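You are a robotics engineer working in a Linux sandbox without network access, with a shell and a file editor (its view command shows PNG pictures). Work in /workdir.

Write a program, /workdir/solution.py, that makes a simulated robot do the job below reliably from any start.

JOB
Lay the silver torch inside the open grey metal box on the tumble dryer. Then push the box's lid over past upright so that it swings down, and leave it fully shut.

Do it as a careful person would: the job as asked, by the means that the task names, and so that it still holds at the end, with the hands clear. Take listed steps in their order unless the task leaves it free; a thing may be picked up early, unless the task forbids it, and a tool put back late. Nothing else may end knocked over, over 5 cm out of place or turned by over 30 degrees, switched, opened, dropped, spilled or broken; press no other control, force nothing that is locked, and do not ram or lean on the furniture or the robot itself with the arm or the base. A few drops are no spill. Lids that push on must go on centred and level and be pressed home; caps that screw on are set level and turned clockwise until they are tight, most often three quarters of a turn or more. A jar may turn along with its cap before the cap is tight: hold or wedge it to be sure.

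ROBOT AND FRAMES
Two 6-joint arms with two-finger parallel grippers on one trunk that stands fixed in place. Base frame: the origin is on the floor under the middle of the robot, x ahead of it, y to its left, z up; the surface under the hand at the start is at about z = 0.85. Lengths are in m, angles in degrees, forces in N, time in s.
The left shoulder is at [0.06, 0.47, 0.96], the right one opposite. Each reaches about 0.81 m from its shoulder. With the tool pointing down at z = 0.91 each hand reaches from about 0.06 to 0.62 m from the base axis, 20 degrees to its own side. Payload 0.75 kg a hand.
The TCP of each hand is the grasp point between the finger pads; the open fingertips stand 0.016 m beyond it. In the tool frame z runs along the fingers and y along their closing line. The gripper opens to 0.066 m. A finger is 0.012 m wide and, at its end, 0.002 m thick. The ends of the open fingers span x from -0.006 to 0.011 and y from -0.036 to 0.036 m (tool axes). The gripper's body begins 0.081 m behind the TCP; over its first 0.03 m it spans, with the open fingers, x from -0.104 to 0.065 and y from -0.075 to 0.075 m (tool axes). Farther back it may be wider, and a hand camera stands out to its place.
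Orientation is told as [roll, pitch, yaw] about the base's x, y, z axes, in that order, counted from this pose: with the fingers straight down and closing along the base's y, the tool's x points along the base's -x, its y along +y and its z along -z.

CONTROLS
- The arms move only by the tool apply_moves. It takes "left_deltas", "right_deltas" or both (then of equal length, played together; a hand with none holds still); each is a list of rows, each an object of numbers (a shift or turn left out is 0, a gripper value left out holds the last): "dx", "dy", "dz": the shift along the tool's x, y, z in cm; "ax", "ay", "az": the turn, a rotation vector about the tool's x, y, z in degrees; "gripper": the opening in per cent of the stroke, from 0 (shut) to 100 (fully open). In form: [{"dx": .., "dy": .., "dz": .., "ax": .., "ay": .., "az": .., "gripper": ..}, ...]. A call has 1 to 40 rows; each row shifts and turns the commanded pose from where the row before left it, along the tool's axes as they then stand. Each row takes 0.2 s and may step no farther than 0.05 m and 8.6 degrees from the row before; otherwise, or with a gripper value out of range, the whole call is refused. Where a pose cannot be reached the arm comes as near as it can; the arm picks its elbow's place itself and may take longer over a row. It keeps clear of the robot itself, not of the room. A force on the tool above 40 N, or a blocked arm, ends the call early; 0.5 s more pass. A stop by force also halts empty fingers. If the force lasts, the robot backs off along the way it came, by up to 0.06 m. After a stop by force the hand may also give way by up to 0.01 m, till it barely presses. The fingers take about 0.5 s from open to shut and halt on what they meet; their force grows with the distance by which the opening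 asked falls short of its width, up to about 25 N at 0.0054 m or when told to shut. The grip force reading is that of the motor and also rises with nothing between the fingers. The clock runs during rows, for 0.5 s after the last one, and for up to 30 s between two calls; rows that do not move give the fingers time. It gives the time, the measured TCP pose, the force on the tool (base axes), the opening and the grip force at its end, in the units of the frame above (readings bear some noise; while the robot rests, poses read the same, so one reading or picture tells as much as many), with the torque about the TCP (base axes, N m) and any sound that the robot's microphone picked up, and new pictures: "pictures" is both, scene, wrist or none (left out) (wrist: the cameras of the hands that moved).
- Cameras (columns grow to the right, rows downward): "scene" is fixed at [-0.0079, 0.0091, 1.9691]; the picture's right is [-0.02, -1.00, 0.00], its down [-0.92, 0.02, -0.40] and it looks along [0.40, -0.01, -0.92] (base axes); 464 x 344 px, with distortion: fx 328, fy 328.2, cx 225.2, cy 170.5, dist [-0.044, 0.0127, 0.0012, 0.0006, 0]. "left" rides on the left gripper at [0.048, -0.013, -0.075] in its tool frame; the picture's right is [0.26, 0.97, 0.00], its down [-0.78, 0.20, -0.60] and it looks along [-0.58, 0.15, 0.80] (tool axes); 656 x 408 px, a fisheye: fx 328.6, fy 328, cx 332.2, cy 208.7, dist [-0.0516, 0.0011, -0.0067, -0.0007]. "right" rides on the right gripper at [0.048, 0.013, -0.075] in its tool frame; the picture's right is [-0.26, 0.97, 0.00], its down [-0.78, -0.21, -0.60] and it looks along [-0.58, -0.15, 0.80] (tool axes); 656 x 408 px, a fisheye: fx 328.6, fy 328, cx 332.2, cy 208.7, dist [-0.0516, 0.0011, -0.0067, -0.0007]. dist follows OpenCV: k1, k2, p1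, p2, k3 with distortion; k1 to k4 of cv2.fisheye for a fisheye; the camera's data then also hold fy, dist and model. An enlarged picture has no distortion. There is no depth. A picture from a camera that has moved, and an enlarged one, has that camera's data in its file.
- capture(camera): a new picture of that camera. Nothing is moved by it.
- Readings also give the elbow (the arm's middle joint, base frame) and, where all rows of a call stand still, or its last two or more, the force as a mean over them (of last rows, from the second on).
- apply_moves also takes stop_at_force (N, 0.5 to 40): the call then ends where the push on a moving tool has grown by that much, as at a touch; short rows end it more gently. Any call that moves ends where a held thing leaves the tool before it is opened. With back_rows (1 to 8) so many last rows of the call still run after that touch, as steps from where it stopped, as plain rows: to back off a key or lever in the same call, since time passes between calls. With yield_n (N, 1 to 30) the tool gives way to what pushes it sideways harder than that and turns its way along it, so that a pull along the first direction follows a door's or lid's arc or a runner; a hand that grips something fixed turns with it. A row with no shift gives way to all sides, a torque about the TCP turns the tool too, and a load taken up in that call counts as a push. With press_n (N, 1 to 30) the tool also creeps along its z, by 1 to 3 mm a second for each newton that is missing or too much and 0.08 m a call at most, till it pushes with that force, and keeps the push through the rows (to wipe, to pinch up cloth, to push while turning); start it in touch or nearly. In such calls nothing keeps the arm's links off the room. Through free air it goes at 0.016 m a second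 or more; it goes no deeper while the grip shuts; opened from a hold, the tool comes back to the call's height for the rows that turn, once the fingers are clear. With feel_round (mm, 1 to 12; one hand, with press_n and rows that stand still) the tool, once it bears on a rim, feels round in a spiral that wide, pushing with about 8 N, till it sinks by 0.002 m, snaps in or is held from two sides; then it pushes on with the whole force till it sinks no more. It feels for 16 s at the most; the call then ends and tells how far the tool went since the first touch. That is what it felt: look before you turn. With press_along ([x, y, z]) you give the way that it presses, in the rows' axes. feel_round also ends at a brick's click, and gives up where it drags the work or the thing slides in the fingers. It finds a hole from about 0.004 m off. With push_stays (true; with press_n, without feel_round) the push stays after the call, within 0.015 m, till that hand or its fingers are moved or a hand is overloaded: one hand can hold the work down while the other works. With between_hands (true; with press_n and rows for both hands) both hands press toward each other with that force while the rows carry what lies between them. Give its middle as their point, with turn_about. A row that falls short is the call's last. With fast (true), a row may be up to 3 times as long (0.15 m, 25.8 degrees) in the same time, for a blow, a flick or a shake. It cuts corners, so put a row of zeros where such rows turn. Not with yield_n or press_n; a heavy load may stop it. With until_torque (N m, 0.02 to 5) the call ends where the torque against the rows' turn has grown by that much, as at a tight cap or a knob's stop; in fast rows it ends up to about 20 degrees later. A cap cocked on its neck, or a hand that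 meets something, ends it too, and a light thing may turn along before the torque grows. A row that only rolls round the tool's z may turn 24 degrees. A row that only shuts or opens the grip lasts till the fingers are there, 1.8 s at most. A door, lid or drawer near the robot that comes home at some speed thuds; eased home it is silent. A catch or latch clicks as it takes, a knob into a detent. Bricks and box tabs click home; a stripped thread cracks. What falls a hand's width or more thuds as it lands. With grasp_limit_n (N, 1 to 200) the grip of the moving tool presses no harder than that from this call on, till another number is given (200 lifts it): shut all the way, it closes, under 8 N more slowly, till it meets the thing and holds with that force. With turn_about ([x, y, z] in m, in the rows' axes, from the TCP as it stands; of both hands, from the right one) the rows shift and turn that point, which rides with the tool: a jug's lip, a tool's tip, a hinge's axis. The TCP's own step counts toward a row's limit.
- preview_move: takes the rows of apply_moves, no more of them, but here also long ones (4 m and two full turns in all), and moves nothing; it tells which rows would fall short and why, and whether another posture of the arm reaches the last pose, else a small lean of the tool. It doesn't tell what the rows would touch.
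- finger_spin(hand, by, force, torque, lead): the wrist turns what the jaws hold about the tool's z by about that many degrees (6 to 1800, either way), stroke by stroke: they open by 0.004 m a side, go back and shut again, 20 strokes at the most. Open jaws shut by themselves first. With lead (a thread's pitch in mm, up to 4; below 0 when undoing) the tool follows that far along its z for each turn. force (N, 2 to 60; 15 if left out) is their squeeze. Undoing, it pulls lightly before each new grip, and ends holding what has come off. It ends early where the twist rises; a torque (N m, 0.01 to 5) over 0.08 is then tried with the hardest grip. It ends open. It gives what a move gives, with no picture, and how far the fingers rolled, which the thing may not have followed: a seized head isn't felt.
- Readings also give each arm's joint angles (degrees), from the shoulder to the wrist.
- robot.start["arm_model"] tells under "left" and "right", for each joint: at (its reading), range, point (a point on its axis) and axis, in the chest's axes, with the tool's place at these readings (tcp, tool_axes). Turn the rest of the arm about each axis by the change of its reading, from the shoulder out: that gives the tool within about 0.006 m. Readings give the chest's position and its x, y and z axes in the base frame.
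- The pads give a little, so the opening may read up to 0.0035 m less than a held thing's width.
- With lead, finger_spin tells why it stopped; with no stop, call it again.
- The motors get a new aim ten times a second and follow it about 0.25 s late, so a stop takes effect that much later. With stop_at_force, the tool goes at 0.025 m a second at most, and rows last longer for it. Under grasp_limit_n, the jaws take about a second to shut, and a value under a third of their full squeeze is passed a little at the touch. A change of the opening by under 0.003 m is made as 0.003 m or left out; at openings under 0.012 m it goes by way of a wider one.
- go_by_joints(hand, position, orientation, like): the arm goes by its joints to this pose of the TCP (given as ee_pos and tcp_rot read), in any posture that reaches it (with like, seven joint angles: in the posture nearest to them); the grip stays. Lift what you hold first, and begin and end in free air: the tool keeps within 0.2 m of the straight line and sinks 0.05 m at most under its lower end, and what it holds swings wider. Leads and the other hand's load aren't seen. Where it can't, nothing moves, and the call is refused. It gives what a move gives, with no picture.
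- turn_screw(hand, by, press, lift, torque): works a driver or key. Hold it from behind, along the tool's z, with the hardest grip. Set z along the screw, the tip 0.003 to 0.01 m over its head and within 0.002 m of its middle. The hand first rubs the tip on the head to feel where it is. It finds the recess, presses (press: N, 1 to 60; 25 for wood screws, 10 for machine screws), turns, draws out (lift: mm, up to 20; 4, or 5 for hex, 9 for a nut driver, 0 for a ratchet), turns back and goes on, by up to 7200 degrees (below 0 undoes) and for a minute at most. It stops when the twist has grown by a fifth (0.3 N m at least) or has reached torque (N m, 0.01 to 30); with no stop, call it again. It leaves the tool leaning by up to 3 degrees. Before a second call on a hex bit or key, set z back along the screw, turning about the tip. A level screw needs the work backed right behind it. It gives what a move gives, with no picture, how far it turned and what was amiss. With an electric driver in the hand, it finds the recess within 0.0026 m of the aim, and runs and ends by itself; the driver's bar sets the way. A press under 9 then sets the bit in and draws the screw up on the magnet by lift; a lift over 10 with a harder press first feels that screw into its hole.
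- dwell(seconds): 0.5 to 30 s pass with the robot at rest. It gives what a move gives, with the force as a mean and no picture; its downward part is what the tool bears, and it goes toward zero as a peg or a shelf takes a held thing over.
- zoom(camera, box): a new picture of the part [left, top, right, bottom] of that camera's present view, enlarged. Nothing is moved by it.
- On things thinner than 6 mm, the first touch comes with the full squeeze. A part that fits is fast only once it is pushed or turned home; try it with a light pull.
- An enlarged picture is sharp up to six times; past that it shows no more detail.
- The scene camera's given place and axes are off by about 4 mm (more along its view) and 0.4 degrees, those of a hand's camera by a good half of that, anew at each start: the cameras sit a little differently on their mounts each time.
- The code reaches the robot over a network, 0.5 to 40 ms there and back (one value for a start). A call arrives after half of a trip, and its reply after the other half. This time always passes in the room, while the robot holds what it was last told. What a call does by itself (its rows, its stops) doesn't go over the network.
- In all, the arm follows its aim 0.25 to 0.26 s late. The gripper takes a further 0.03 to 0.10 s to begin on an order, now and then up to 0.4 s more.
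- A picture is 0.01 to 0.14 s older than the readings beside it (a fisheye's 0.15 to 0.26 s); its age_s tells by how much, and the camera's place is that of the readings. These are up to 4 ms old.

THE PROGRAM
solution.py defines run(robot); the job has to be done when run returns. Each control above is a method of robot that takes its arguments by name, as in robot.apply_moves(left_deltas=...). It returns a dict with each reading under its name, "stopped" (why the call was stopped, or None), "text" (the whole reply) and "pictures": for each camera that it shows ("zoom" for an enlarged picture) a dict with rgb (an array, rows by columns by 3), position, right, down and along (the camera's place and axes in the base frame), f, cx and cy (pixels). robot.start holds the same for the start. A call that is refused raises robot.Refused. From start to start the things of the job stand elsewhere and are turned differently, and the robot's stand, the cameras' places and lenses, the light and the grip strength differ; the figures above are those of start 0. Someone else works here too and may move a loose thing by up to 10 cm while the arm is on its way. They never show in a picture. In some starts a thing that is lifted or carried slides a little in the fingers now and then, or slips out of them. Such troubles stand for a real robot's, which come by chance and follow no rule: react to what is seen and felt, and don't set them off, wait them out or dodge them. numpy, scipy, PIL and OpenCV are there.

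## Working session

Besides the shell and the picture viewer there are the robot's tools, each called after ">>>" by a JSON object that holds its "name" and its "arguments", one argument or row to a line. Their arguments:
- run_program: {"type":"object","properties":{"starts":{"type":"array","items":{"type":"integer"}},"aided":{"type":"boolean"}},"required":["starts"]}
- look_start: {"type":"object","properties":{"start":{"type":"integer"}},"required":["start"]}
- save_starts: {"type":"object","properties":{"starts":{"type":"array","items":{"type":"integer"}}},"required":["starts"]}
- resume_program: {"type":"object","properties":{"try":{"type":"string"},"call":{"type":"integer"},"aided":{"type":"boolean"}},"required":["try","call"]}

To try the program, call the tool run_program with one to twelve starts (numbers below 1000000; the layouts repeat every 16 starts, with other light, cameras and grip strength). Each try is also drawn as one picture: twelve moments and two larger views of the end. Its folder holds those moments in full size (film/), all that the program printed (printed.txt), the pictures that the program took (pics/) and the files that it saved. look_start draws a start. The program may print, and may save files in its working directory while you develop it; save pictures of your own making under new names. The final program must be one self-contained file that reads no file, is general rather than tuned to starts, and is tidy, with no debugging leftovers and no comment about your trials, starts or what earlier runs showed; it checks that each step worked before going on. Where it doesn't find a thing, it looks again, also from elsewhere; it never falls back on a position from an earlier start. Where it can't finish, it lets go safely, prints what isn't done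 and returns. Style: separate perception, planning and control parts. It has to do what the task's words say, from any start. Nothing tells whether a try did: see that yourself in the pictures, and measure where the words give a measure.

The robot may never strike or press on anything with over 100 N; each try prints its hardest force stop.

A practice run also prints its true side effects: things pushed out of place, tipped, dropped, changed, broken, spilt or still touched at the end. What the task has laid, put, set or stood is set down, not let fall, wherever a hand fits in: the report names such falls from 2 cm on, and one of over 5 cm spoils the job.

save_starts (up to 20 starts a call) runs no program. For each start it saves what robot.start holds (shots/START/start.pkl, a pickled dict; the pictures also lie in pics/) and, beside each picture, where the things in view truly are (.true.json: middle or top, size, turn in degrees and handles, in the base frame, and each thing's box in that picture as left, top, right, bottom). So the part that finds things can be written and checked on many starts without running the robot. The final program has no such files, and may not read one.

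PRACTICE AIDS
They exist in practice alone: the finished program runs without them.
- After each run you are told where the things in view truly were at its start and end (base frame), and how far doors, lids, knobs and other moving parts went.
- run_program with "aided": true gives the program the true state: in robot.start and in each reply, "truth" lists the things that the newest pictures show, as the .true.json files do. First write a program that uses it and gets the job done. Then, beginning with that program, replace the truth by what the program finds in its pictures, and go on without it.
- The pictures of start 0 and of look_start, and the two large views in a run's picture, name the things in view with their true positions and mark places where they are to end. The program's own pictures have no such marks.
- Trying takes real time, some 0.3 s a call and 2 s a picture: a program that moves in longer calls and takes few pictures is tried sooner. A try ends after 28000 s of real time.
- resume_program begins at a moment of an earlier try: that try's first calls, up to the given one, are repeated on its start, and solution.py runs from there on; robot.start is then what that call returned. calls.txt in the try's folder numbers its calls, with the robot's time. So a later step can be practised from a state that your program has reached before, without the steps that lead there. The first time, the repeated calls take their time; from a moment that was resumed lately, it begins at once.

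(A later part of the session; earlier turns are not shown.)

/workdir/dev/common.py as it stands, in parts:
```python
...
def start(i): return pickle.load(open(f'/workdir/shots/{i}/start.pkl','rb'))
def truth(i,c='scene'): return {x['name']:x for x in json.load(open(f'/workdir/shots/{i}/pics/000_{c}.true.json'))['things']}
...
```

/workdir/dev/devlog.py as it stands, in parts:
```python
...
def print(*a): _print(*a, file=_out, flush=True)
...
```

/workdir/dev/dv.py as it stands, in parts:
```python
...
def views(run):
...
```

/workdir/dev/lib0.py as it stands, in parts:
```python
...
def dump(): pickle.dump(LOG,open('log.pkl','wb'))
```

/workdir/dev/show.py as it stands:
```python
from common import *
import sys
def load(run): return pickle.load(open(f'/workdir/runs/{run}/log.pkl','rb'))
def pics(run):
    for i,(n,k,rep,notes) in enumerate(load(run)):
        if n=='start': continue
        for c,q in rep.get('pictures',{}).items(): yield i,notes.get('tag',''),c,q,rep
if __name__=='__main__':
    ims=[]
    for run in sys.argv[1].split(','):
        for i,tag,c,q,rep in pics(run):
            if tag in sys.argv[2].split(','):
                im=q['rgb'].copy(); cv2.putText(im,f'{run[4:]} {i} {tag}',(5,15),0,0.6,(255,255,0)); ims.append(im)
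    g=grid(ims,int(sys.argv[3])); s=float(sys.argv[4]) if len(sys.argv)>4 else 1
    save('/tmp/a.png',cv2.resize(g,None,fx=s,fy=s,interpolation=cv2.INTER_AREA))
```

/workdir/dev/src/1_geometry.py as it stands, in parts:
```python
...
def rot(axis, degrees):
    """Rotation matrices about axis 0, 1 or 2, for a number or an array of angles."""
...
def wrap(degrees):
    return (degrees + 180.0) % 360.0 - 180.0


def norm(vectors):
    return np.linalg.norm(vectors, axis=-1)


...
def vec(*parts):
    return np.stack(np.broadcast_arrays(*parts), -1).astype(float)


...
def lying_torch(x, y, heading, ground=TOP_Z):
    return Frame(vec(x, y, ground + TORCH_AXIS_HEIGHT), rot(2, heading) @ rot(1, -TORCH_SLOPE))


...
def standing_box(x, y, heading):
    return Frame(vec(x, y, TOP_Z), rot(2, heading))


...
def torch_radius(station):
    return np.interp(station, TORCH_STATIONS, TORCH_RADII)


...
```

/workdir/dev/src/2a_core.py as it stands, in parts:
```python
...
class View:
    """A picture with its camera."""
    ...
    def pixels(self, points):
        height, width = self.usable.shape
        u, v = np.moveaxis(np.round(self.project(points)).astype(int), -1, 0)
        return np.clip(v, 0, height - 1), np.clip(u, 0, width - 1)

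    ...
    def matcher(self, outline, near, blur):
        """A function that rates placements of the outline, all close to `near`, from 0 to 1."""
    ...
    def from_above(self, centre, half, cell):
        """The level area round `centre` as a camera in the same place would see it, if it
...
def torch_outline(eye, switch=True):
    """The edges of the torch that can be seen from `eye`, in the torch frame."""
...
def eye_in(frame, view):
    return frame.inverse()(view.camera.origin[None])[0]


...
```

View /tmp/w.png

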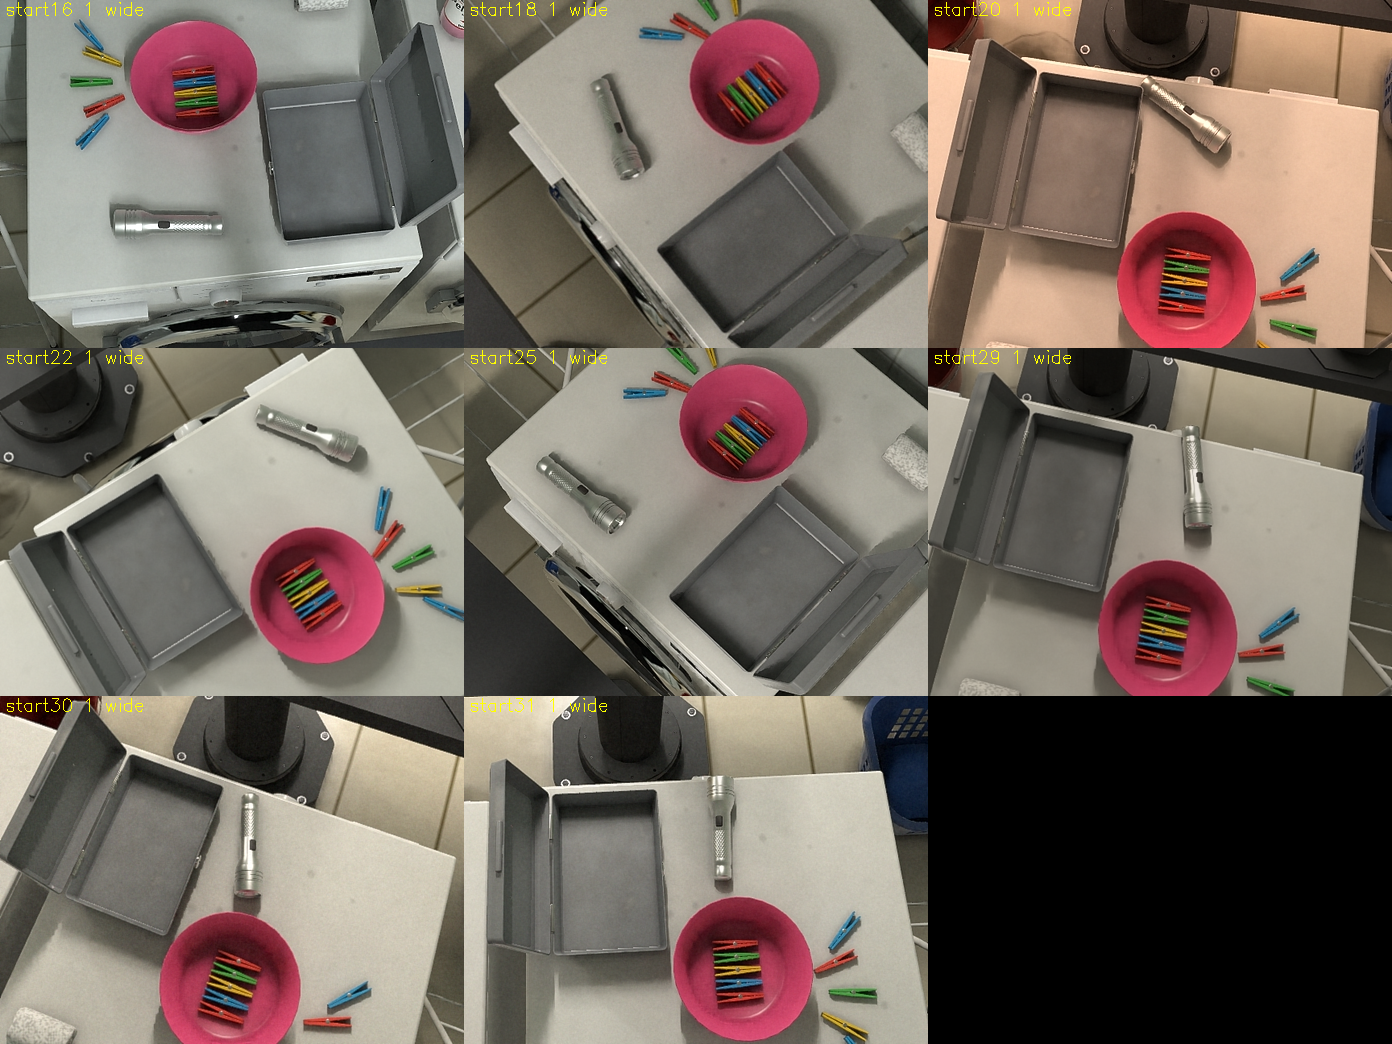

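View /tmp/t.png

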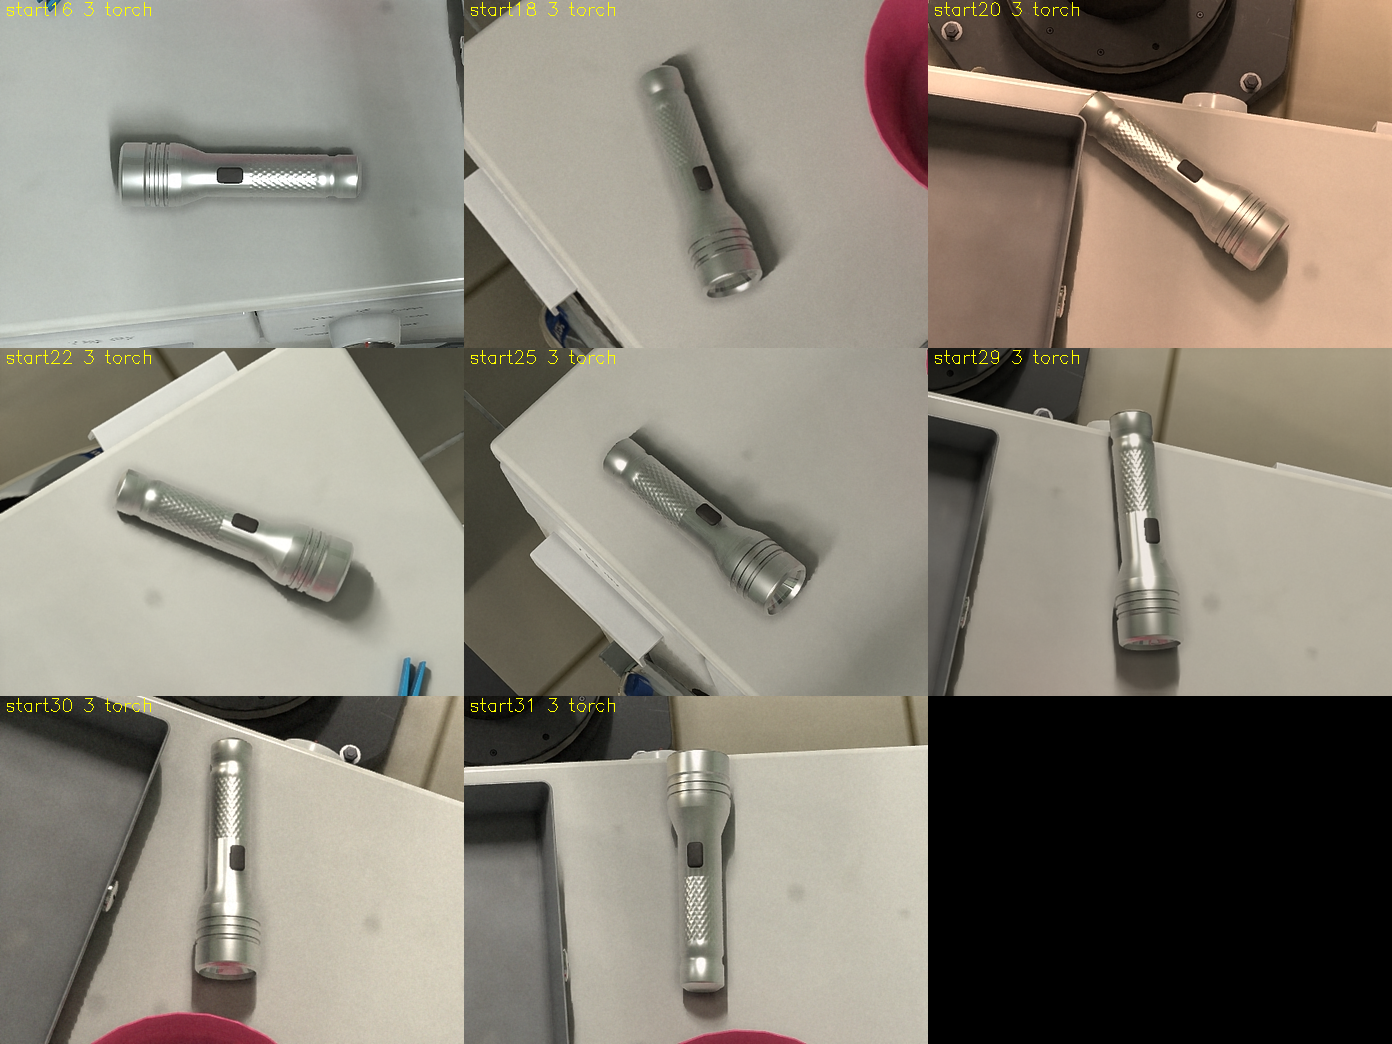

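>>> {"name": "save_starts", "arguments": {
  "starts": [100,101,102,103,104,105,106,107,108,109,110,111,112,113,114,115,116,117,118,119]
}}

```text
shots/100: start.pkl, pics/000_scene.true.json, pics/000_right.true.json, pics/000_left.true.json
shots/101: start.pkl, pics/000_scene.true.json, pics/000_right.true.json, pics/000_left.true.json
shots/102: start.pkl, pics/000_scene.true.json, pics/000_right.true.json, pics/000_left.true.json
shots/103: start.pkl, pics/000_scene.true.json, pics/000_right.true.json, pics/000_left.true.json
shots/104: start.pkl, pics/000_scene.true.json, pics/000_right.true.json, pics/000_left.true.json
shots/105: start.pkl, pics/000_scene.true.json, pics/000_right.true.json, pics/000_left.true.json
shots/106: start.pkl, pics/000_scene.true.json, pics/000_right.true.json, pics/000_left.true.json
shots/107: start.pkl, pics/000_scene.true.json, pics/000_right.true.json, pics/000_left.true.json
shots/108: start.pkl, pics/000_scene.true.json, pics/000_right.true.json, pics/000_left.true.json
shots/109: start.pkl, pics/000_scene.true.json, pics/000_right.true.json, pics/000_left.true.json
shots/110: start.pkl, pics/000_scene.true.json, pics/000_right.true.json, pics/000_left.true.json
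shots/111: start.pkl, pics/000_scene.true.json, pics/000_right.true.json, pics/000_left.true.json
shots/112: start.pkl, pics/000_scene.true.json, pics/000_right.true.json, pics/000_left.true.json
shots/113: start.pkl, pics/000_scene.true.json, pics/000_right.true.json, pics/000_left.true.json
shots/114: start.pkl, pics/000_scene.true.json, pics/000_right.true.json, pics/000_left.true.json
shots/115: start.pkl, pics/000_scene.true.json, pics/000_right.true.json, pics/000_left.true.json
shots/116: start.pkl, pics/000_scene.true.json, pics/000_right.true.json, pics/000_left.true.json
shots/117: start.pkl, pics/000_scene.true.json, pics/000_right.true.json, pics/000_left.true.json
shots/118: start.pkl, pics/000_scene.true.json, pics/000_right.true.json, pics/000_left.true.json
shots/119: start.pkl, pics/000_scene.true.json, pics/000_right.true.json, pics/000_left.true.json
```

>>> {"name": "save_starts", "arguments": {
  "starts": [120,121,122,123,124,125,126,127,128,129,130,131,132,133,134,135,136,137,138,139]
}}

```text
shots/120: start.pkl, pics/000_scene.true.json, pics/000_right.true.json, pics/000_left.true.json
shots/121: start.pkl, pics/000_scene.true.json, pics/000_right.true.json, pics/000_left.true.json
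shots/122: start.pkl, pics/000_scene.true.json, pics/000_right.true.json, pics/000_left.true.json
shots/123: start.pkl, pics/000_scene.true.json, pics/000_right.true.json, pics/000_left.true.json
shots/124: start.pkl, pics/000_scene.true.json, pics/000_right.true.json, pics/000_left.true.json
shots/125: start.pkl, pics/000_scene.true.json, pics/000_right.true.json, pics/000_left.true.json
shots/126: start.pkl, pics/000_scene.true.json, pics/000_right.true.json, pics/000_left.true.json
shots/127: start.pkl, pics/000_scene.true.json, pics/000_right.true.json, pics/000_left.true.json
shots/128: start.pkl, pics/000_scene.true.json, pics/000_right.true.json, pics/000_left.true.json
shots/129: start.pkl, pics/000_scene.true.json, pics/000_right.true.json, pics/000_left.true.json
shots/130: start.pkl, pics/000_scene.true.json, pics/000_right.true.json, pics/000_left.true.json
shots/131: start.pkl, pics/000_scene.true.json, pics/000_right.true.json, pics/000_left.true.json
shots/132: start.pkl, pics/000_scene.true.json, pics/000_right.true.json, pics/000_left.true.json
shots/133: start.pkl, pics/000_scene.true.json, pics/000_right.true.json, pics/000_left.true.json
shots/134: start.pkl, pics/000_scene.true.json, pics/000_right.true.json, pics/000_left.true.json
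shots/135: start.pkl, pics/000_scene.true.json, pics/000_right.true.json, pics/000_left.true.json
shots/136: start.pkl, pics/000_scene.true.json, pics/000_right.true.json, pics/000_left.true.json
shots/137: start.pkl, pics/000_scene.true.json, pics/000_right.true.json, pics/000_left.true.json
shots/138: start.pkl, pics/000_scene.true.json, pics/000_right.true.json, pics/000_left.true.json
shots/139: start.pkl, pics/000_scene.true.json, pics/000_right.true.json, pics/000_left.true.json
```

```bash
cd /workdir/dev && cat >> dv.py <<'EOF'
def shot(i):
    T=truth(i); return View(start(i)['pictures']['scene']),dict(box=standing_box(*T['cash box']['top'][:2],T['cash box']['yaw']-180),torch=lying_torch(*T['torch']['centre'][:2],T['torch']['yaw']),all=T)
SHOTS=list(range(16))+list(range(100,140))
R5=[f'005_start{s}' for s in (16,18,20,22,25,29,30,31)]
def err(r,f): return '(%d,%d,%d)'%(*(1000*(r[:2]-f.origin[:2])),wrap(r[2]-f.heading))
EOF
cat > t4.py <<'EOF'
from dv import *
def dark_spots(view, centre, half, count, cell=0.0015):
    plan, grid = view.from_above(centre, half, cell)
    level = np.log(cv2.GaussianBlur(plan.rgb.max(-1).astype(np.float32), (0, 0), 1.0) + 12)
    reach=round(0.015/cell); around=[]
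    for angle in np.radians(np.arange(0,360,30)):
        ray=np.zeros((2*reach+1,)*2,np.uint8)
        cv2.line(ray,(reach,reach),(reach+round(reach*np.cos(angle)),reach+round(reach*np.sin(angle))),1)
        around.append(cv2.dilate(level,ray))
    depth=np.sort(around,0)[:4].mean(0)-cv2.dilate(level,cv2.getStructuringElement(cv2.MORPH_ELLIPSE,(3,3)))
    depth=cv2.GaussianBlur(depth,(0,0),1.5)*plan.usable
    found=[]
    for _ in range(count):
        at=np.unravel_index(depth.argmax(),depth.shape)
        found.append((grid[at],depth[at])); depth[norm(grid-grid[at])<0.015]=0
    return found
if __name__=='__main__':
  def cases():
    for i in SHOTS: yield (i,*shot(i))
    for r in R5:
        for tag,v,T in views(r):
            if tag=='wide': yield r,v,T
  for i,v,T in cases():
    sw=T['torch'](np.array([[0.009,0,0.016]]))[0]
    b=T['box'].origin
    f=dark_spots(v,(b[0],b[1]+0.1,0.8855),(0.3,0.42),30)
    d=[norm(p-sw) for p,s in f]; k=int(np.argmin(d))
    print(i,'rank',k,'d%.0f'%(1000*d[k]),'%.2f'%f[k][1],'top %.2f %.2f'%(f[0][1],f[1][1]),end=' | ')
EOF
time python t4.py
```

```text
0 rank 6 d1 0.34 top 0.52 0.51 | 1 rank 0 d11 0.57 top 0.57 0.27 | 2 rank 0 d17 0.63 top 0.63 0.40 | 3 rank 0 d2 0.47 top 0.47 0.33 | 4 rank 2 d8 0.41 top 0.55 0.42 | 5 rank 2 d3 0.37 top 0.42 0.41 | 6 rank 0 d9 0.51 top 0.51 0.40 | 7 rank 0 d10 0.58 top 0.58 0.46 | 8 rank 0 d10 0.58 top 0.58 0.34 | 9 rank 0 d11 0.66 top 0.66 0.44 | 10 rank 4 d6 0.45 top 0.52 0.51 | 11 rank 0 d10 0.54 top 0.54 0.37 | 12 rank 0 d6 0.55 top 0.55 0.34 | 13 rank 0 d6 0.37 top 0.37 0.30 | 14 rank 0 d1 0.49 top 0.49 0.29 | 15 rank 0 d11 0.53 top 0.53 0.36 | 100 rank 0 d8 0.54 top 0.54 0.29 | 101 rank 3 d14 0.49 top 0.56 0.54 | 102 rank 0 d4 0.54 top 0.54 0.27 | 103 rank 2 d8 0.50 top 1.01 0.80 | 104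 rank 2 d11 0.61 top 0.64 0.62 | 105 rank 1 d7 0.57 top 1.07 0.57 | 106 rank 2 d13 0.49 top 0.61 0.50 | 107 rank 0 d15 0.50 top 0.50 0.31 | 108 rank 0 d14 0.53 top 0.53 0.38 | 109 rank 1 d10 0.42 top 0.50 0.42 | 110 rank 0 d8 0.53 top 0.53 0.29 | 111 rank 0 d10 0.43 top 0.43 0.35 | 112 rank 3 d5 0.39 top 0.53 0.46 | 113 rank 1 d3 0.62 top 0.63 0.62 | 114 rank 1 d9 0.48 top 0.49 0.48 | 115 rank 0 d16 0.39 top 0.39 0.32 | 116 rank 0 d9 0.62 top 0.62 0.29 | 117 rank 0 d3 0.67 top 0.67 0.31 | 118 rank 0 d4 0.45 top 0.45 0.22 | 119 rank 1 d8 0.57 top 0.68 0.57 | 120 rank 2 d8 0.56 top 0.78 0.61 | 121 rank 0 d12 0.54 top 0.54 0.25 | 122 rank 5 d7 0.47 top 0.55 0.53 | 123 rank 0 d8 0.53 top 0.53 0.31 | 124 rank 0 d16 0.41 top 0.41 0.36 | 125 rank 0 d10 0.48 top 0.48 0.25 | 126 rank 0 d8 0.39 top 0.39 0.29 | 127 rank 0 d3 0.53 top 0.53 0.33 | 128 rank 9 d8 0.38 top 0.77 0.67 | 129 rank 0 d8 0.64 top 0.64 0.30 | 130 rank 0 d6 0.67 top 0.67 0.32 | 131 rank 1 d5 0.50 top 0.50 0.50 | 132 rank 2 d4 0.49 top 0.76 0.58 | 133 rank 0 d4 0.54 top 0.54 0.38 | 134 rank 0 d5 0.66 top 0.66 0.53 | 135 rank 1 d3 0.53 top 0.60 0.53 | 136 rank 0 d3 0.60 top 0.60 0.59 | 137 rank 1 d3 0.56 top 0.98 0.56 | 138 rank 0 d12 0.55 top 0.55 0.44 | 139 rank 0 d12 0.49 top 0.49 0.39 | 005_start16 rank 5 d7 0.40 top 0.81 0.77 | 005_start18 rank 0 d5 0.54 top 0.54 0.53 | 005_start20 rank 0 d14 0.52 top 0.52 0.42 | 005_start22 rank 1 d5 0.63 top 0.73 0.63 | 005_start25 rank 2 d7 0.47 top 0.73 0.50 | 005_start29 rank 0 d8 0.44 top 0.44 0.34 | 005_start30 rank 0 d12 0.44 top 0.44 0.36 | 005_start31 rank 0 d4 0.52 top 0.52 0.41 | 
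real	0m27.126s
user	0m26.170s
sys	0m0.912s
```

```bash
cd /workdir/dev && cat > t5.py <<'EOF'
from dv import *
SWITCH=np.array([0.009,0,0.016])
def colourful(view):
    level = np.log(cv2.GaussianBlur(view.rgb.astype(np.float32), (0, 0), 1.0) + 10)
    tint = level - level.mean(-1, keepdims=True)
    return np.ptp(tint - np.median(tint[view.usable], 0), axis=-1) > 0.55
def dark_spots(plan, grid, count):
    level = np.log(cv2.GaussianBlur(plan.rgb.max(-1).astype(np.float32), (0, 0), 1.0) + 12)
    reach=round(0.015/norm(grid[0,0]-grid[0,1])); around=[]
    for angle in np.radians(np.arange(0,360,30)):
        ray=np.zeros((2*reach+1,)*2,np.uint8)
        cv2.line(ray,(reach,reach),(reach+round(reach*np.cos(angle)),reach+round(reach*np.sin(angle))),1)
        around.append(cv2.dilate(level,ray))
    depth=np.sort(around,0)[:4].mean(0)-cv2.dilate(level,cv2.getStructuringElement(cv2.MORPH_ELLIPSE,(3,3)))
    depth=cv2.GaussianBlur(depth,(0,0),1.5)*plan.usable*(cv2.blur(colourful(plan).astype(np.float32),(reach,reach))<0.3)
    found=[]
    for _ in range(count):
        at=np.unravel_index(depth.argmax(),depth.shape)
        found.append((grid[at],depth[at])); depth[norm(grid-grid[at])<0.015]=0
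    return found
def torch_cands(v,centre,half):
    plan,grid=v.from_above((*centre[:2],0.8855),half,0.0015)
    res=[]
    for p,dep in dark_spots(plan,grid,8):
        best=[]
        for h in range(-180,180,10):
            f=lying_torch(*(p-rot(2,h)@SWITCH)[:2],h)
            best.append((plan.matcher(torch_outline(eye_in(f,plan),False),f,2.5)(f),*f.origin[:2],h))
        best.sort(reverse=True)
        b=best[0]; b2=next(x for x in best if abs(wrap(x[3]-b[3]))>40)
        for x in (b,b2):
            r,m=fit([plan],torch_outline,lambda v,r:lying_torch(*r.T),x[1:],(.002,.002,4),(2,1.2))
            res.append((m,dep,r))
    return res,plan
def cases():
    for i in SHOTS: yield (i,*shot(i))
    for r in R5:
        for tag,v,T in views(r):
            if tag in('wide','torch'): yield r[4:]+tag,v,T
if __name__=='__main__':
  for i,v,T in cases():
    b=T['box'].origin; t0=time.time()
    res,plan=torch_cands(v,b+(0,0.1,0),(0.3,0.42))
    ok=[norm(r[:2]-T['torch'].origin[:2])<0.022 and abs(wrap(r[2]-T['torch'].heading))<12 for m,d,r in res]
    g=max([x for x,o in zip(res,ok) if o],key=lambda x:x[0],default=(0,0,np.zeros(3))); f=max([x for x,o in zip(res,ok) if not o],key=lambda x:x[0])
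    print(i,'%.2f/%.2f'%g[:2],err(g[2],T['torch']),'F %.2f/%.2f'%f[:2],err(f[2],T['torch']),'BAD' if f[0]>g[0] else '',end=' | ')
  print(time.time()-t0)
EOF
time python t5.py
```

```text
0 0.00/0.00 (-375,-190,-84) F 0.29/0.52 (-144,-542,0) BAD | 1 0.42/0.57 (-5,-9,0) F 0.27/0.57 (-15,-17,172)  | 2 0.41/0.63 (10,-5,0) F 0.30/0.23 (-44,-280,14)  | 3 0.38/0.47 (4,0,0) F 0.23/0.47 (8,16,176)  | 4 0.21/0.41 (-5,5,-4) F 0.32/0.36 (-84,55,-150) BAD | 5 0.34/0.37 (-2,-4,0) F 0.34/0.26 (-120,-77,-9)  | 6 0.41/0.51 (-3,0,0) F 0.30/0.25 (-91,-338,-127)  | 7 0.39/0.58 (-13,3,-2) F 0.27/0.58 (-26,-2,-178)  | 8 0.39/0.58 (-4,-8,0) F 0.25/0.58 (-12,-21,176)  | 9 0.42/0.66 (-2,7,0) F 0.29/0.66 (2,-6,173)  | 10 0.37/0.45 (7,1,2) F 0.37/0.43 (-120,-524,-20)  | 11 0.35/0.54 (-4,-3,0) F 0.31/0.54 (-18,-6,177)  | 12 0.38/0.55 (-6,2,-5) F 0.32/0.55 (6,-9,179)  | 13 0.21/0.37 (3,-3,-10) F 0.24/0.19 (-41,-377,-9) BAD | 14 0.24/0.49 (0,1,-7) F 0.34/0.26 (-43,-156,-113) BAD | 15 0.36/0.53 (-14,8,0) F 0.30/0.53 (-28,4,172)  | 100 0.24/0.54 (-6,-5,-5) F 0.29/0.19 (-66,-70,29) BAD | 101 0.37/0.49 (10,-1,0) F 0.32/0.52 (-107,-69,-8)  | 102 0.24/0.54 (3,4,-11) F 0.23/0.54 (17,12,-179)  | 103 0.39/0.50 (5,0,0) F 0.34/0.38 (-98,-134,-107)  | 104 0.23/0.61 (6,4,0) F 0.36/0.38 (-181,-251,-84) BAD | 105 0.43/0.57 (2,-2,0) F 0.33/0.29 (-47,-502,178)  | 106 0.00/0.00 (-354,-204,68) F 0.32/0.50 (-129,-574,158) BAD | 107 0.26/0.50 (5,-10,0) F 0.26/0.19 (-87,-152,97)  | 108 0.42/0.53 (0,10,-1) F 0.36/0.53 (13,1,-179)  | 109 0.23/0.42 (1,0,0) F 0.28/0.50 (-21,-362,-8) BAD | 110 0.31/0.53 (-5,-1,1) F 0.24/0.53 (8,3,174)  | 111 0.33/0.43 (-6,-3,0) F 0.35/0.20 (-44,-190,90) BAD | 112 0.40/0.39 (9,0,0) F 0.35/0.26 (-109,-195,6)  | 113 0.46/0.62 (-3,4,0) F 0.34/0.34 (-122,-261,44)  | 114 0.46/0.48 (-3,7,1) F 0.33/0.45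 (-131,-220,-155)  | 115 0.41/0.39 (-8,5,0) F 0.24/0.22 (-145,-233,24)  | 116 0.00/0.00 (-395,-92,-60) F 0.27/0.62 (3,10,-171) BAD | 117 0.36/0.67 (4,-1,-6) F 0.32/0.19 (-40,-263,166)  | 118 0.35/0.45 (3,-1,1) F 0.18/0.17 (176,-478,-28)  | 119 0.40/0.57 (-5,-4,1) F 0.36/0.50 (-119,-213,-111)  | 120 0.27/0.56 (8,-1,-5) F 0.32/0.36 (-135,-39,-147) BAD | 121 0.43/0.54 (6,1,0) F 0.24/0.54 (11,-10,173)  | 122 0.31/0.47 (-5,-4,6) F 0.37/0.55 (-114,-549,163) BAD | 123 0.24/0.53 (0,-4,-1) F 0.26/0.21 (-36,-170,-87) BAD | 124 0.39/0.41 (8,-12,1) F 0.32/0.17 (-50,-180,-51)  | 125 0.30/0.48 (-2,-11,1) F 0.27/0.25 (-72,-153,-99)  | 126 0.26/0.39 (-7,-5,2) F 0.23/0.39 (4,2,177)  | 127 0.32/0.53 (0,5,0) F 0.37/0.22 (-38,-181,91) BAD | 128 0.00/0.00 (-375,-190,-84) F 0.38/0.67 (-143,-535,-177) BAD | 129 0.42/0.64 (-8,10,0) F 0.26/0.64 (-17,-1,173)  | 130 0.42/0.67 (0,-2,1) F 0.30/0.67 (-1,-17,174)  | 131 0.41/0.50 (3,1,0) F 0.29/0.28 (-88,-267,23)  | 132 0.21/0.49 (-1,5,-10) F 0.34/0.42 (-133,-3,-143) BAD | 133 0.41/0.54 (-1,-4,0) F 0.26/0.54 (0,-15,172)  | 134 0.39/0.66 (3,0,0) F 0.24/0.34 (-107,-351,56)  | 135 0.39/0.53 (1,-1,-2) F 0.40/0.39 (-112,-533,72) BAD | 136 0.32/0.60 (0,-2,-2) F 0.40/0.39 (-105,-47,-147) BAD | 137 0.46/0.56 (-7,-2,0) F 0.33/0.56 (-2,-16,177)  | 138 0.41/0.55 (-11,7,1) F 0.30/0.55 (-2,-2,174)  | 139 0.33/0.49 (10,1,4) F 0.24/0.25 (-15,-105,-84)  | start16wide 0.31/0.40 (1,-3,0) F 0.37/0.52 (-156,-74,5) BAD | start16torch 0.41/0.06 (3,-5,0) F 0.29/0.42 (-3,10,-174)  | start18wide 0.42/0.54 (-1,2,1) F 0.34/0.33 (-137,-120,-160)  | start18torch 0.39/0.52 (0,1,3) F 0.45/0.15 (-121,94,-161) BAD | start20wide 0.39/0.52 (-3,8,0) F 0.27/0.22 (-59,-67,-145)  | start20torch 0.37/0.52 (-3,9,0) F 0.31/0.18 (-10,-24,178)  | start22wide 0.42/0.63 (0,-4,0) F 0.29/0.63 (7,8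,-179)  | start22torch 0.42/0.66 (0,-4,0) F 0.28/0.26 (15,-17,-156)  | start25wide 0.43/0.47 (2,1,0) F 0.41/0.50 (-107,-273,170)  | start25torch 0.41/0.41 (3,0,1) F 0.36/0.23 (-90,-48,-9)  | start29wide 0.27/0.44 (0,-8,-4) F 0.25/0.24 (-19,-306,165)  | start29torch 0.29/0.47 (1,-9,3) F 0.25/0.13 (52,-14,13)  | start30wide 0.32/0.44 (-11,-6,1) F 0.27/0.44 (2,2,178)  | start30torch 0.40/0.49 (-12,-4,1) F 0.28/0.49 (2,3,-171)  | start31wide 0.37/0.52 (0,-3,-2) F 0.31/0.52 (-16,-2,-179)  | start31torch 0.45/0.49 (2,-2,0) F 0.36/0.32 (27,3,1)  | 2.0165629386901855
real	2m23.272s
user	2m22.646s
sys	0m0.793s
```

```bash
cd /workdir/dev && cat > t6.py <<'EOF'
from t5 import *
S=np.linspace(-0.078,0.078,27); Rr=torch_radius(S)
ON=np.concatenate([vec(S,k*Rr,0) for k in (-0.6,-0.2,0.2,0.6)])
OFF=[np.concatenate([vec(S,sg*(Rr+d),0) for d in (0.01,0.018,0.026)]) for sg in (-1,1)]
END=[vec(sg*np.array([[0.094],[0.102],[0.11]]),np.linspace(-0.02,0.02,5),0).reshape(-1,3) for sg in (-1,1)]
SW=vec(np.array([[0.004],[0.009],[0.014]]),np.array([-0.002,0.002]),0.016).reshape(-1,3)
NB=[vec(np.array(s)[:,None],np.array([-0.003,0.003]),0.015).reshape(-1,3) for s in ([-0.016,-0.011,-0.006],[0.023,0.028,0.033])]
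def maps(plan):
    L=cv2.GaussianBlur(np.log(plan.rgb.astype(np.float32).mean(-1)+12),(0,0),1.0)
    gx,gy=(cv2.Sobel(L,cv2.CV_32F,*o,scale=1/8) for o in ((1,0),(0,1))); g=np.hypot(gx,gy)
    t=0.02
    return L,cv2.GaussianBlur(g*g/(g*g+t*t),(0,0),1.0),colourful(plan).astype(float)
def feats(plan,M,f):
    L,B,C=M; at=lambda m,P:m[plan.pixels(f(P))]
    on=at(B,ON).reshape(4,3,9).mean((0,2)); off=[at(B,o).mean() for o in OFF]; en=[at(B,o).mean() for o in END]
    sw=at(L,SW).mean(); nb=[at(L,n).mean()-sw for n in NB]
    top=np.percentile(L[plan.usable],75)
    return [on.mean(),on.min(),min(off),max(off),min(en),max(en),min(nb),max(nb),at(C,ON).mean(),np.mean(np.abs(at(L,ON)-np.median(at(L,ON)))),np.median(at(L,ON))-sw,np.median(at(L,ON))-top]
if __name__=='__main__':
  D=[]
  for i,v,T in cases():
    b=T['box'].origin
    res,plan=torch_cands(v,b+(0,0.1,0),(0.3,0.42)); M=maps(plan)
    for m,d,r in res:
        ok=norm(r[:2]-T['torch'].origin[:2])<0.022 and abs(wrap(r[2]-T['torch'].heading))<12
        near=norm(r[:2]-T['torch'].origin[:2])<0.05
        D.append((i,ok,near,[m,d]+feats(plan,M,lying_torch(*r))))
  pickle.dump(D,open('/tmp/D.pkl','wb'))
EOF
time python t6.py; cat > /tmp/an.py <<'EOF'
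import pickle,numpy as np
D=pickle.load(open('/tmp/D.pkl','rb'))
names='edge spot on onmin offmin offmax enmin enmax nbmin nbmax col mad bodysw bodytop'.split()
X=np.array([d[3] for d in D]); ok=np.array([d[1] for d in D]); near=np.array([d[2] for d in D])
for j,n in enumerate(names): print(n,np.round(np.percentile(X[ok,j],[0,5,50,95,100]),2),np.round(np.percentile(X[~near,j],[0,5,50,95,100]),2),np.round(np.percentile(X[near&~ok,j],[5,50,95]),2))
EOF
python /tmp/an.py
```

```text
edge [0.21 0.22 0.38 0.44 0.46] [0.01 0.12 0.19 0.34 0.45] [0.11 0.24 0.32]
spot [0.06 0.31 0.52 0.66 0.67] [0.06 0.17 0.25 0.56 1.07] [0.11 0.44 0.63]
on [0.55 0.65 0.77 0.85 0.87] [0.15 0.38 0.65 0.89 0.93] [0.53 0.72 0.82]
onmin [0.48 0.57 0.72 0.82 0.86] [0.01 0.05 0.48 0.84 0.91] [0.17 0.64 0.78]
offmin [0.04 0.05 0.14 0.31 0.4 ] [0.   0.1  0.33 0.61 0.75] [0.07 0.2  0.41]
offmax [0.11 0.19 0.45 0.74 0.78] [0.13 0.27 0.55 0.77 0.87] [0.28 0.51 0.73]
enmin [0.03 0.04 0.17 0.63 0.69] [0.   0.02 0.35 0.75 0.87] [0.01 0.11 0.64]
enmax [0.05 0.08 0.48 0.83 0.89] [0.03 0.29 0.7  0.89 0.96] [0.21 0.55 0.84]
nbmin [-0.51 -0.07  0.44  0.76  0.9 ] [-0.93 -0.13  0.24  0.75  1.73] [-0.13  0.55  0.83]
nbmax [-0.09  0.17  0.54  1.03  1.13] [-0.12  0.12  0.65  1.56  2.63] [0.06 0.66 1.04]
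col [0. 0. 0. 0. 0.] [0.   0.   0.   0.55 0.92] [0. 0. 0.]
mad [0.09 0.11 0.18 0.26 0.28] [0.06 0.16 0.38 0.71 0.87] [0.14 0.22 0.3 ]
bodysw [-0.28 -0.11  0.46  0.77  0.94] [-0.49  0.13  0.63  1.62  2.54] [0.01 0.58 0.86]
bodytop [-0.43 -0.42 -0.32 -0.18 -0.16] [-1.96 -1.34 -0.67 -0.07  0.09] [-0.47 -0.33 -0.12]
real	2m15.878s
user	2m15.365s
sys	0m0.772s
```

```bash
cd /workdir/dev && cat >> /tmp/an.py <<'EOF'
from scipy.optimize import minimize
F={n:X[:,j] for j,n in enumerate(names)}
ids=[d[0] for d in D]; U=list(dict.fromkeys(ids)); ids=np.array([U.index(i) for i in ids])
def test(cols):
    Z=np.column_stack(list(cols.values())+[np.ones(len(X))]); use=ok|~near
    y=np.where(ok,1,-1)[use]; w=minimize(lambda w:(np.logaddexp(0,-y*(Z[use]@w))*np.where(y>0,4,1)).sum()+0.02*(w[:-1]**2).sum(),np.zeros(Z.shape[1])).x
    s=Z@w; mg=[s[ok&(ids==k)].max()-s[~near&(ids==k)].max() for k in range(len(U)) if (ok&(ids==k)).any()]
    print(dict(zip(cols,np.round(w,1))),np.round(np.sort(mg)[:8],1),'true',np.round(np.percentile([s[ok&(ids==k)].max() for k in range(len(U)) if (ok&(ids==k)).any()],[0,5,50]),1),'false',np.round(np.sort(s[~near])[-5:],1))
c=dict(edge=F['edge'],nb=np.clip(F['nbmin'],0,0.4),on=F['onmin'],off=F['offmin'])
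test(c); test({**c,'mad':F['mad']}); test({**c,'mad':F['mad'],'offmax':F['offmax']}); test({**c,'mad':F['mad'],'top':np.abs(F['bodytop']+0.3)})
test({**c,'mad':F['mad'],'en':F['enmin'],'col':F['col']})
EOF
python /tmp/an.py | tail -5
```

```text
{'edge': np.float64(12.6), 'nb': np.float64(5.3), 'on': np.float64(4.6), 'off': np.float64(-11.0)} [-3.6 -2.5 -0.7 -0.7 -0.1  0.1  0.2  0.5] true [-2.5 -1.3  1.6] false [2.  2.1 2.4 2.4 2.8]
{'edge': np.float64(9.4), 'nb': np.float64(7.5), 'on': np.float64(14.1), 'off': np.float64(-9.6), 'mad': np.float64(-21.9)} [1.1 1.2 2.1 2.2 2.3 2.5 2.7 2.8] true [-0.3  0.9  3.5] false [1.2 1.3 1.4 1.9 2.3]
{'edge': np.float64(9.7), 'nb': np.float64(7.4), 'on': np.float64(14.1), 'off': np.float64(-8.8), 'mad': np.float64(-22.1), 'offmax': np.float64(-1.1)} [1.3 1.3 1.8 2.2 2.4 2.5 2.6 2.8] true [-0.3  0.7  3.6] false [1.1 1.1 1.2 2.  2.5]
{'edge': np.float64(12.1), 'nb': np.float64(2.7), 'on': np.float64(14.6), 'off': np.float64(-3.9), 'mad': np.float64(-20.8), 'top': np.float64(-10.9)} [1.7 2.  3.7 3.9 4.  4.9 4.9 5.5] true [-0.4  1.5  5. ] false [-0.2 -0.1  0.3  0.5  0.6]
{'edge': np.float64(8.2), 'nb': np.float64(7.6), 'on': np.float64(13.7), 'off': np.float64(-9.4), 'mad': np.float64(-21.1), 'en': np.float64(-0.9), 'col': np.float64(-5.9)} [0.9 1.3 1.8 1.9 2.  2.3 2.5 2.7] true [0.1 0.8 3.5] false [1.2 1.3 1.4 2.  2.1]
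```

```bash
cd /workdir/dev && python show.py 005_start16,005_start18,005_start20,005_start31 look,pre,lift 3 0.72
```

```text
(no output)
```

View /tmp/a.png

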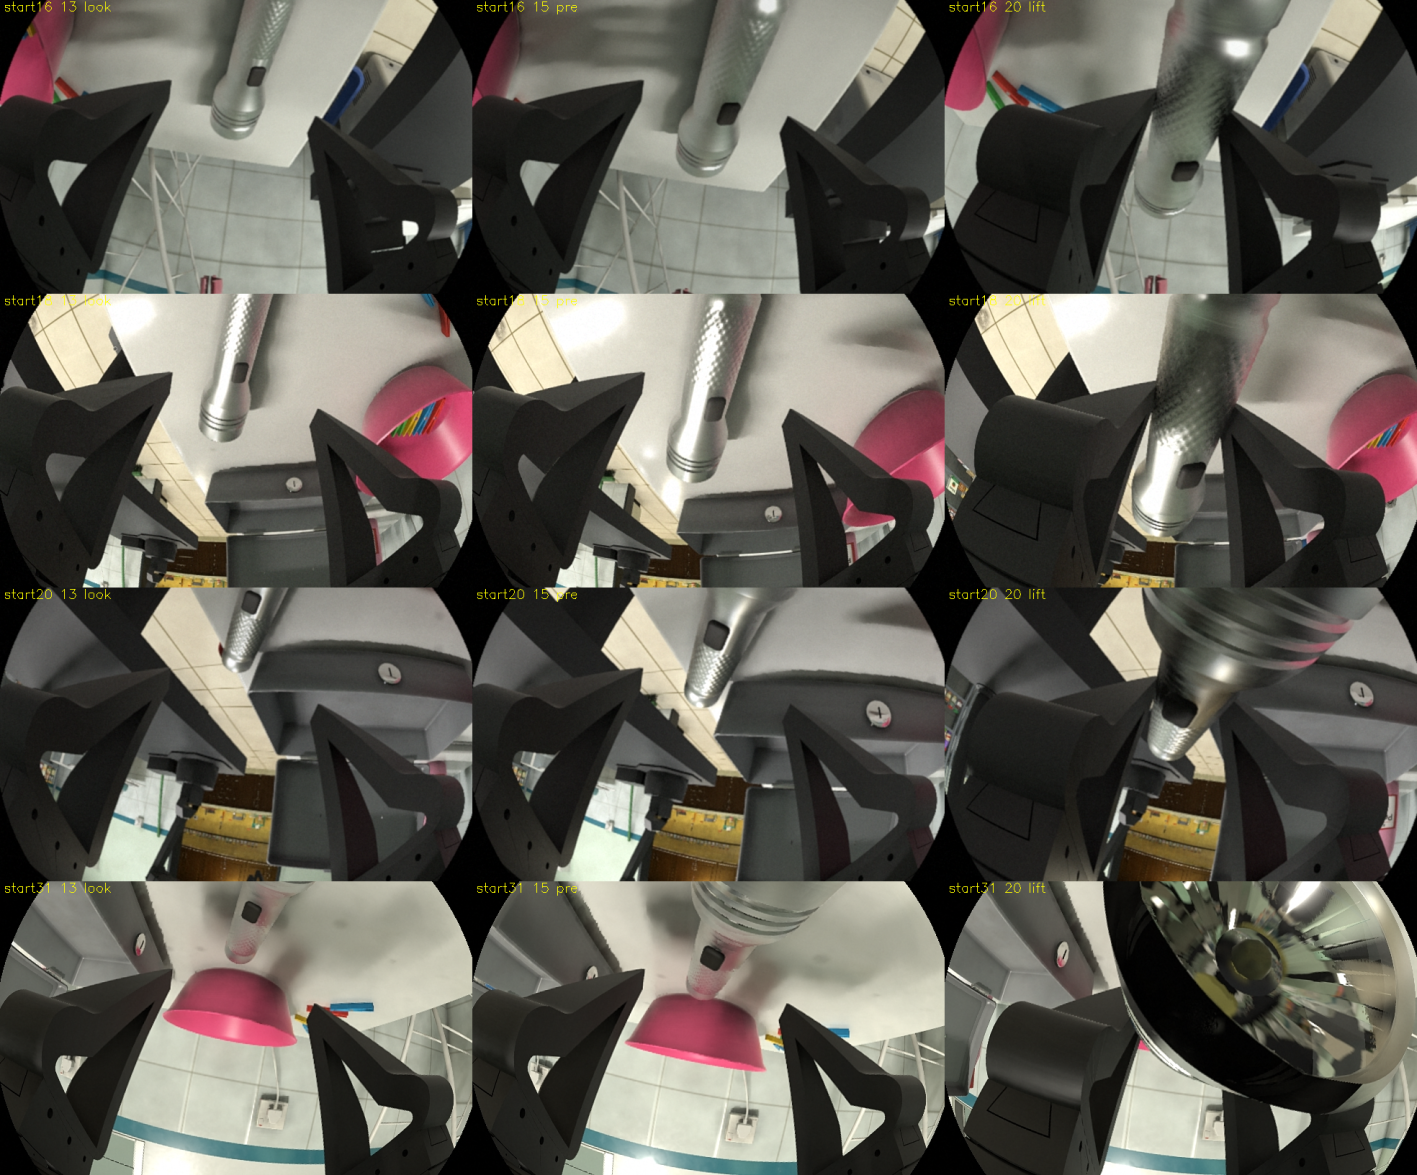

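```bash
cd /workdir/dev && python show.py 005_start16,005_start18,005_start20,005_start22,005_start25,005_start29,005_start30,005_start31 inbox,hoverz 4 0.8
```

```text
(no output)
```

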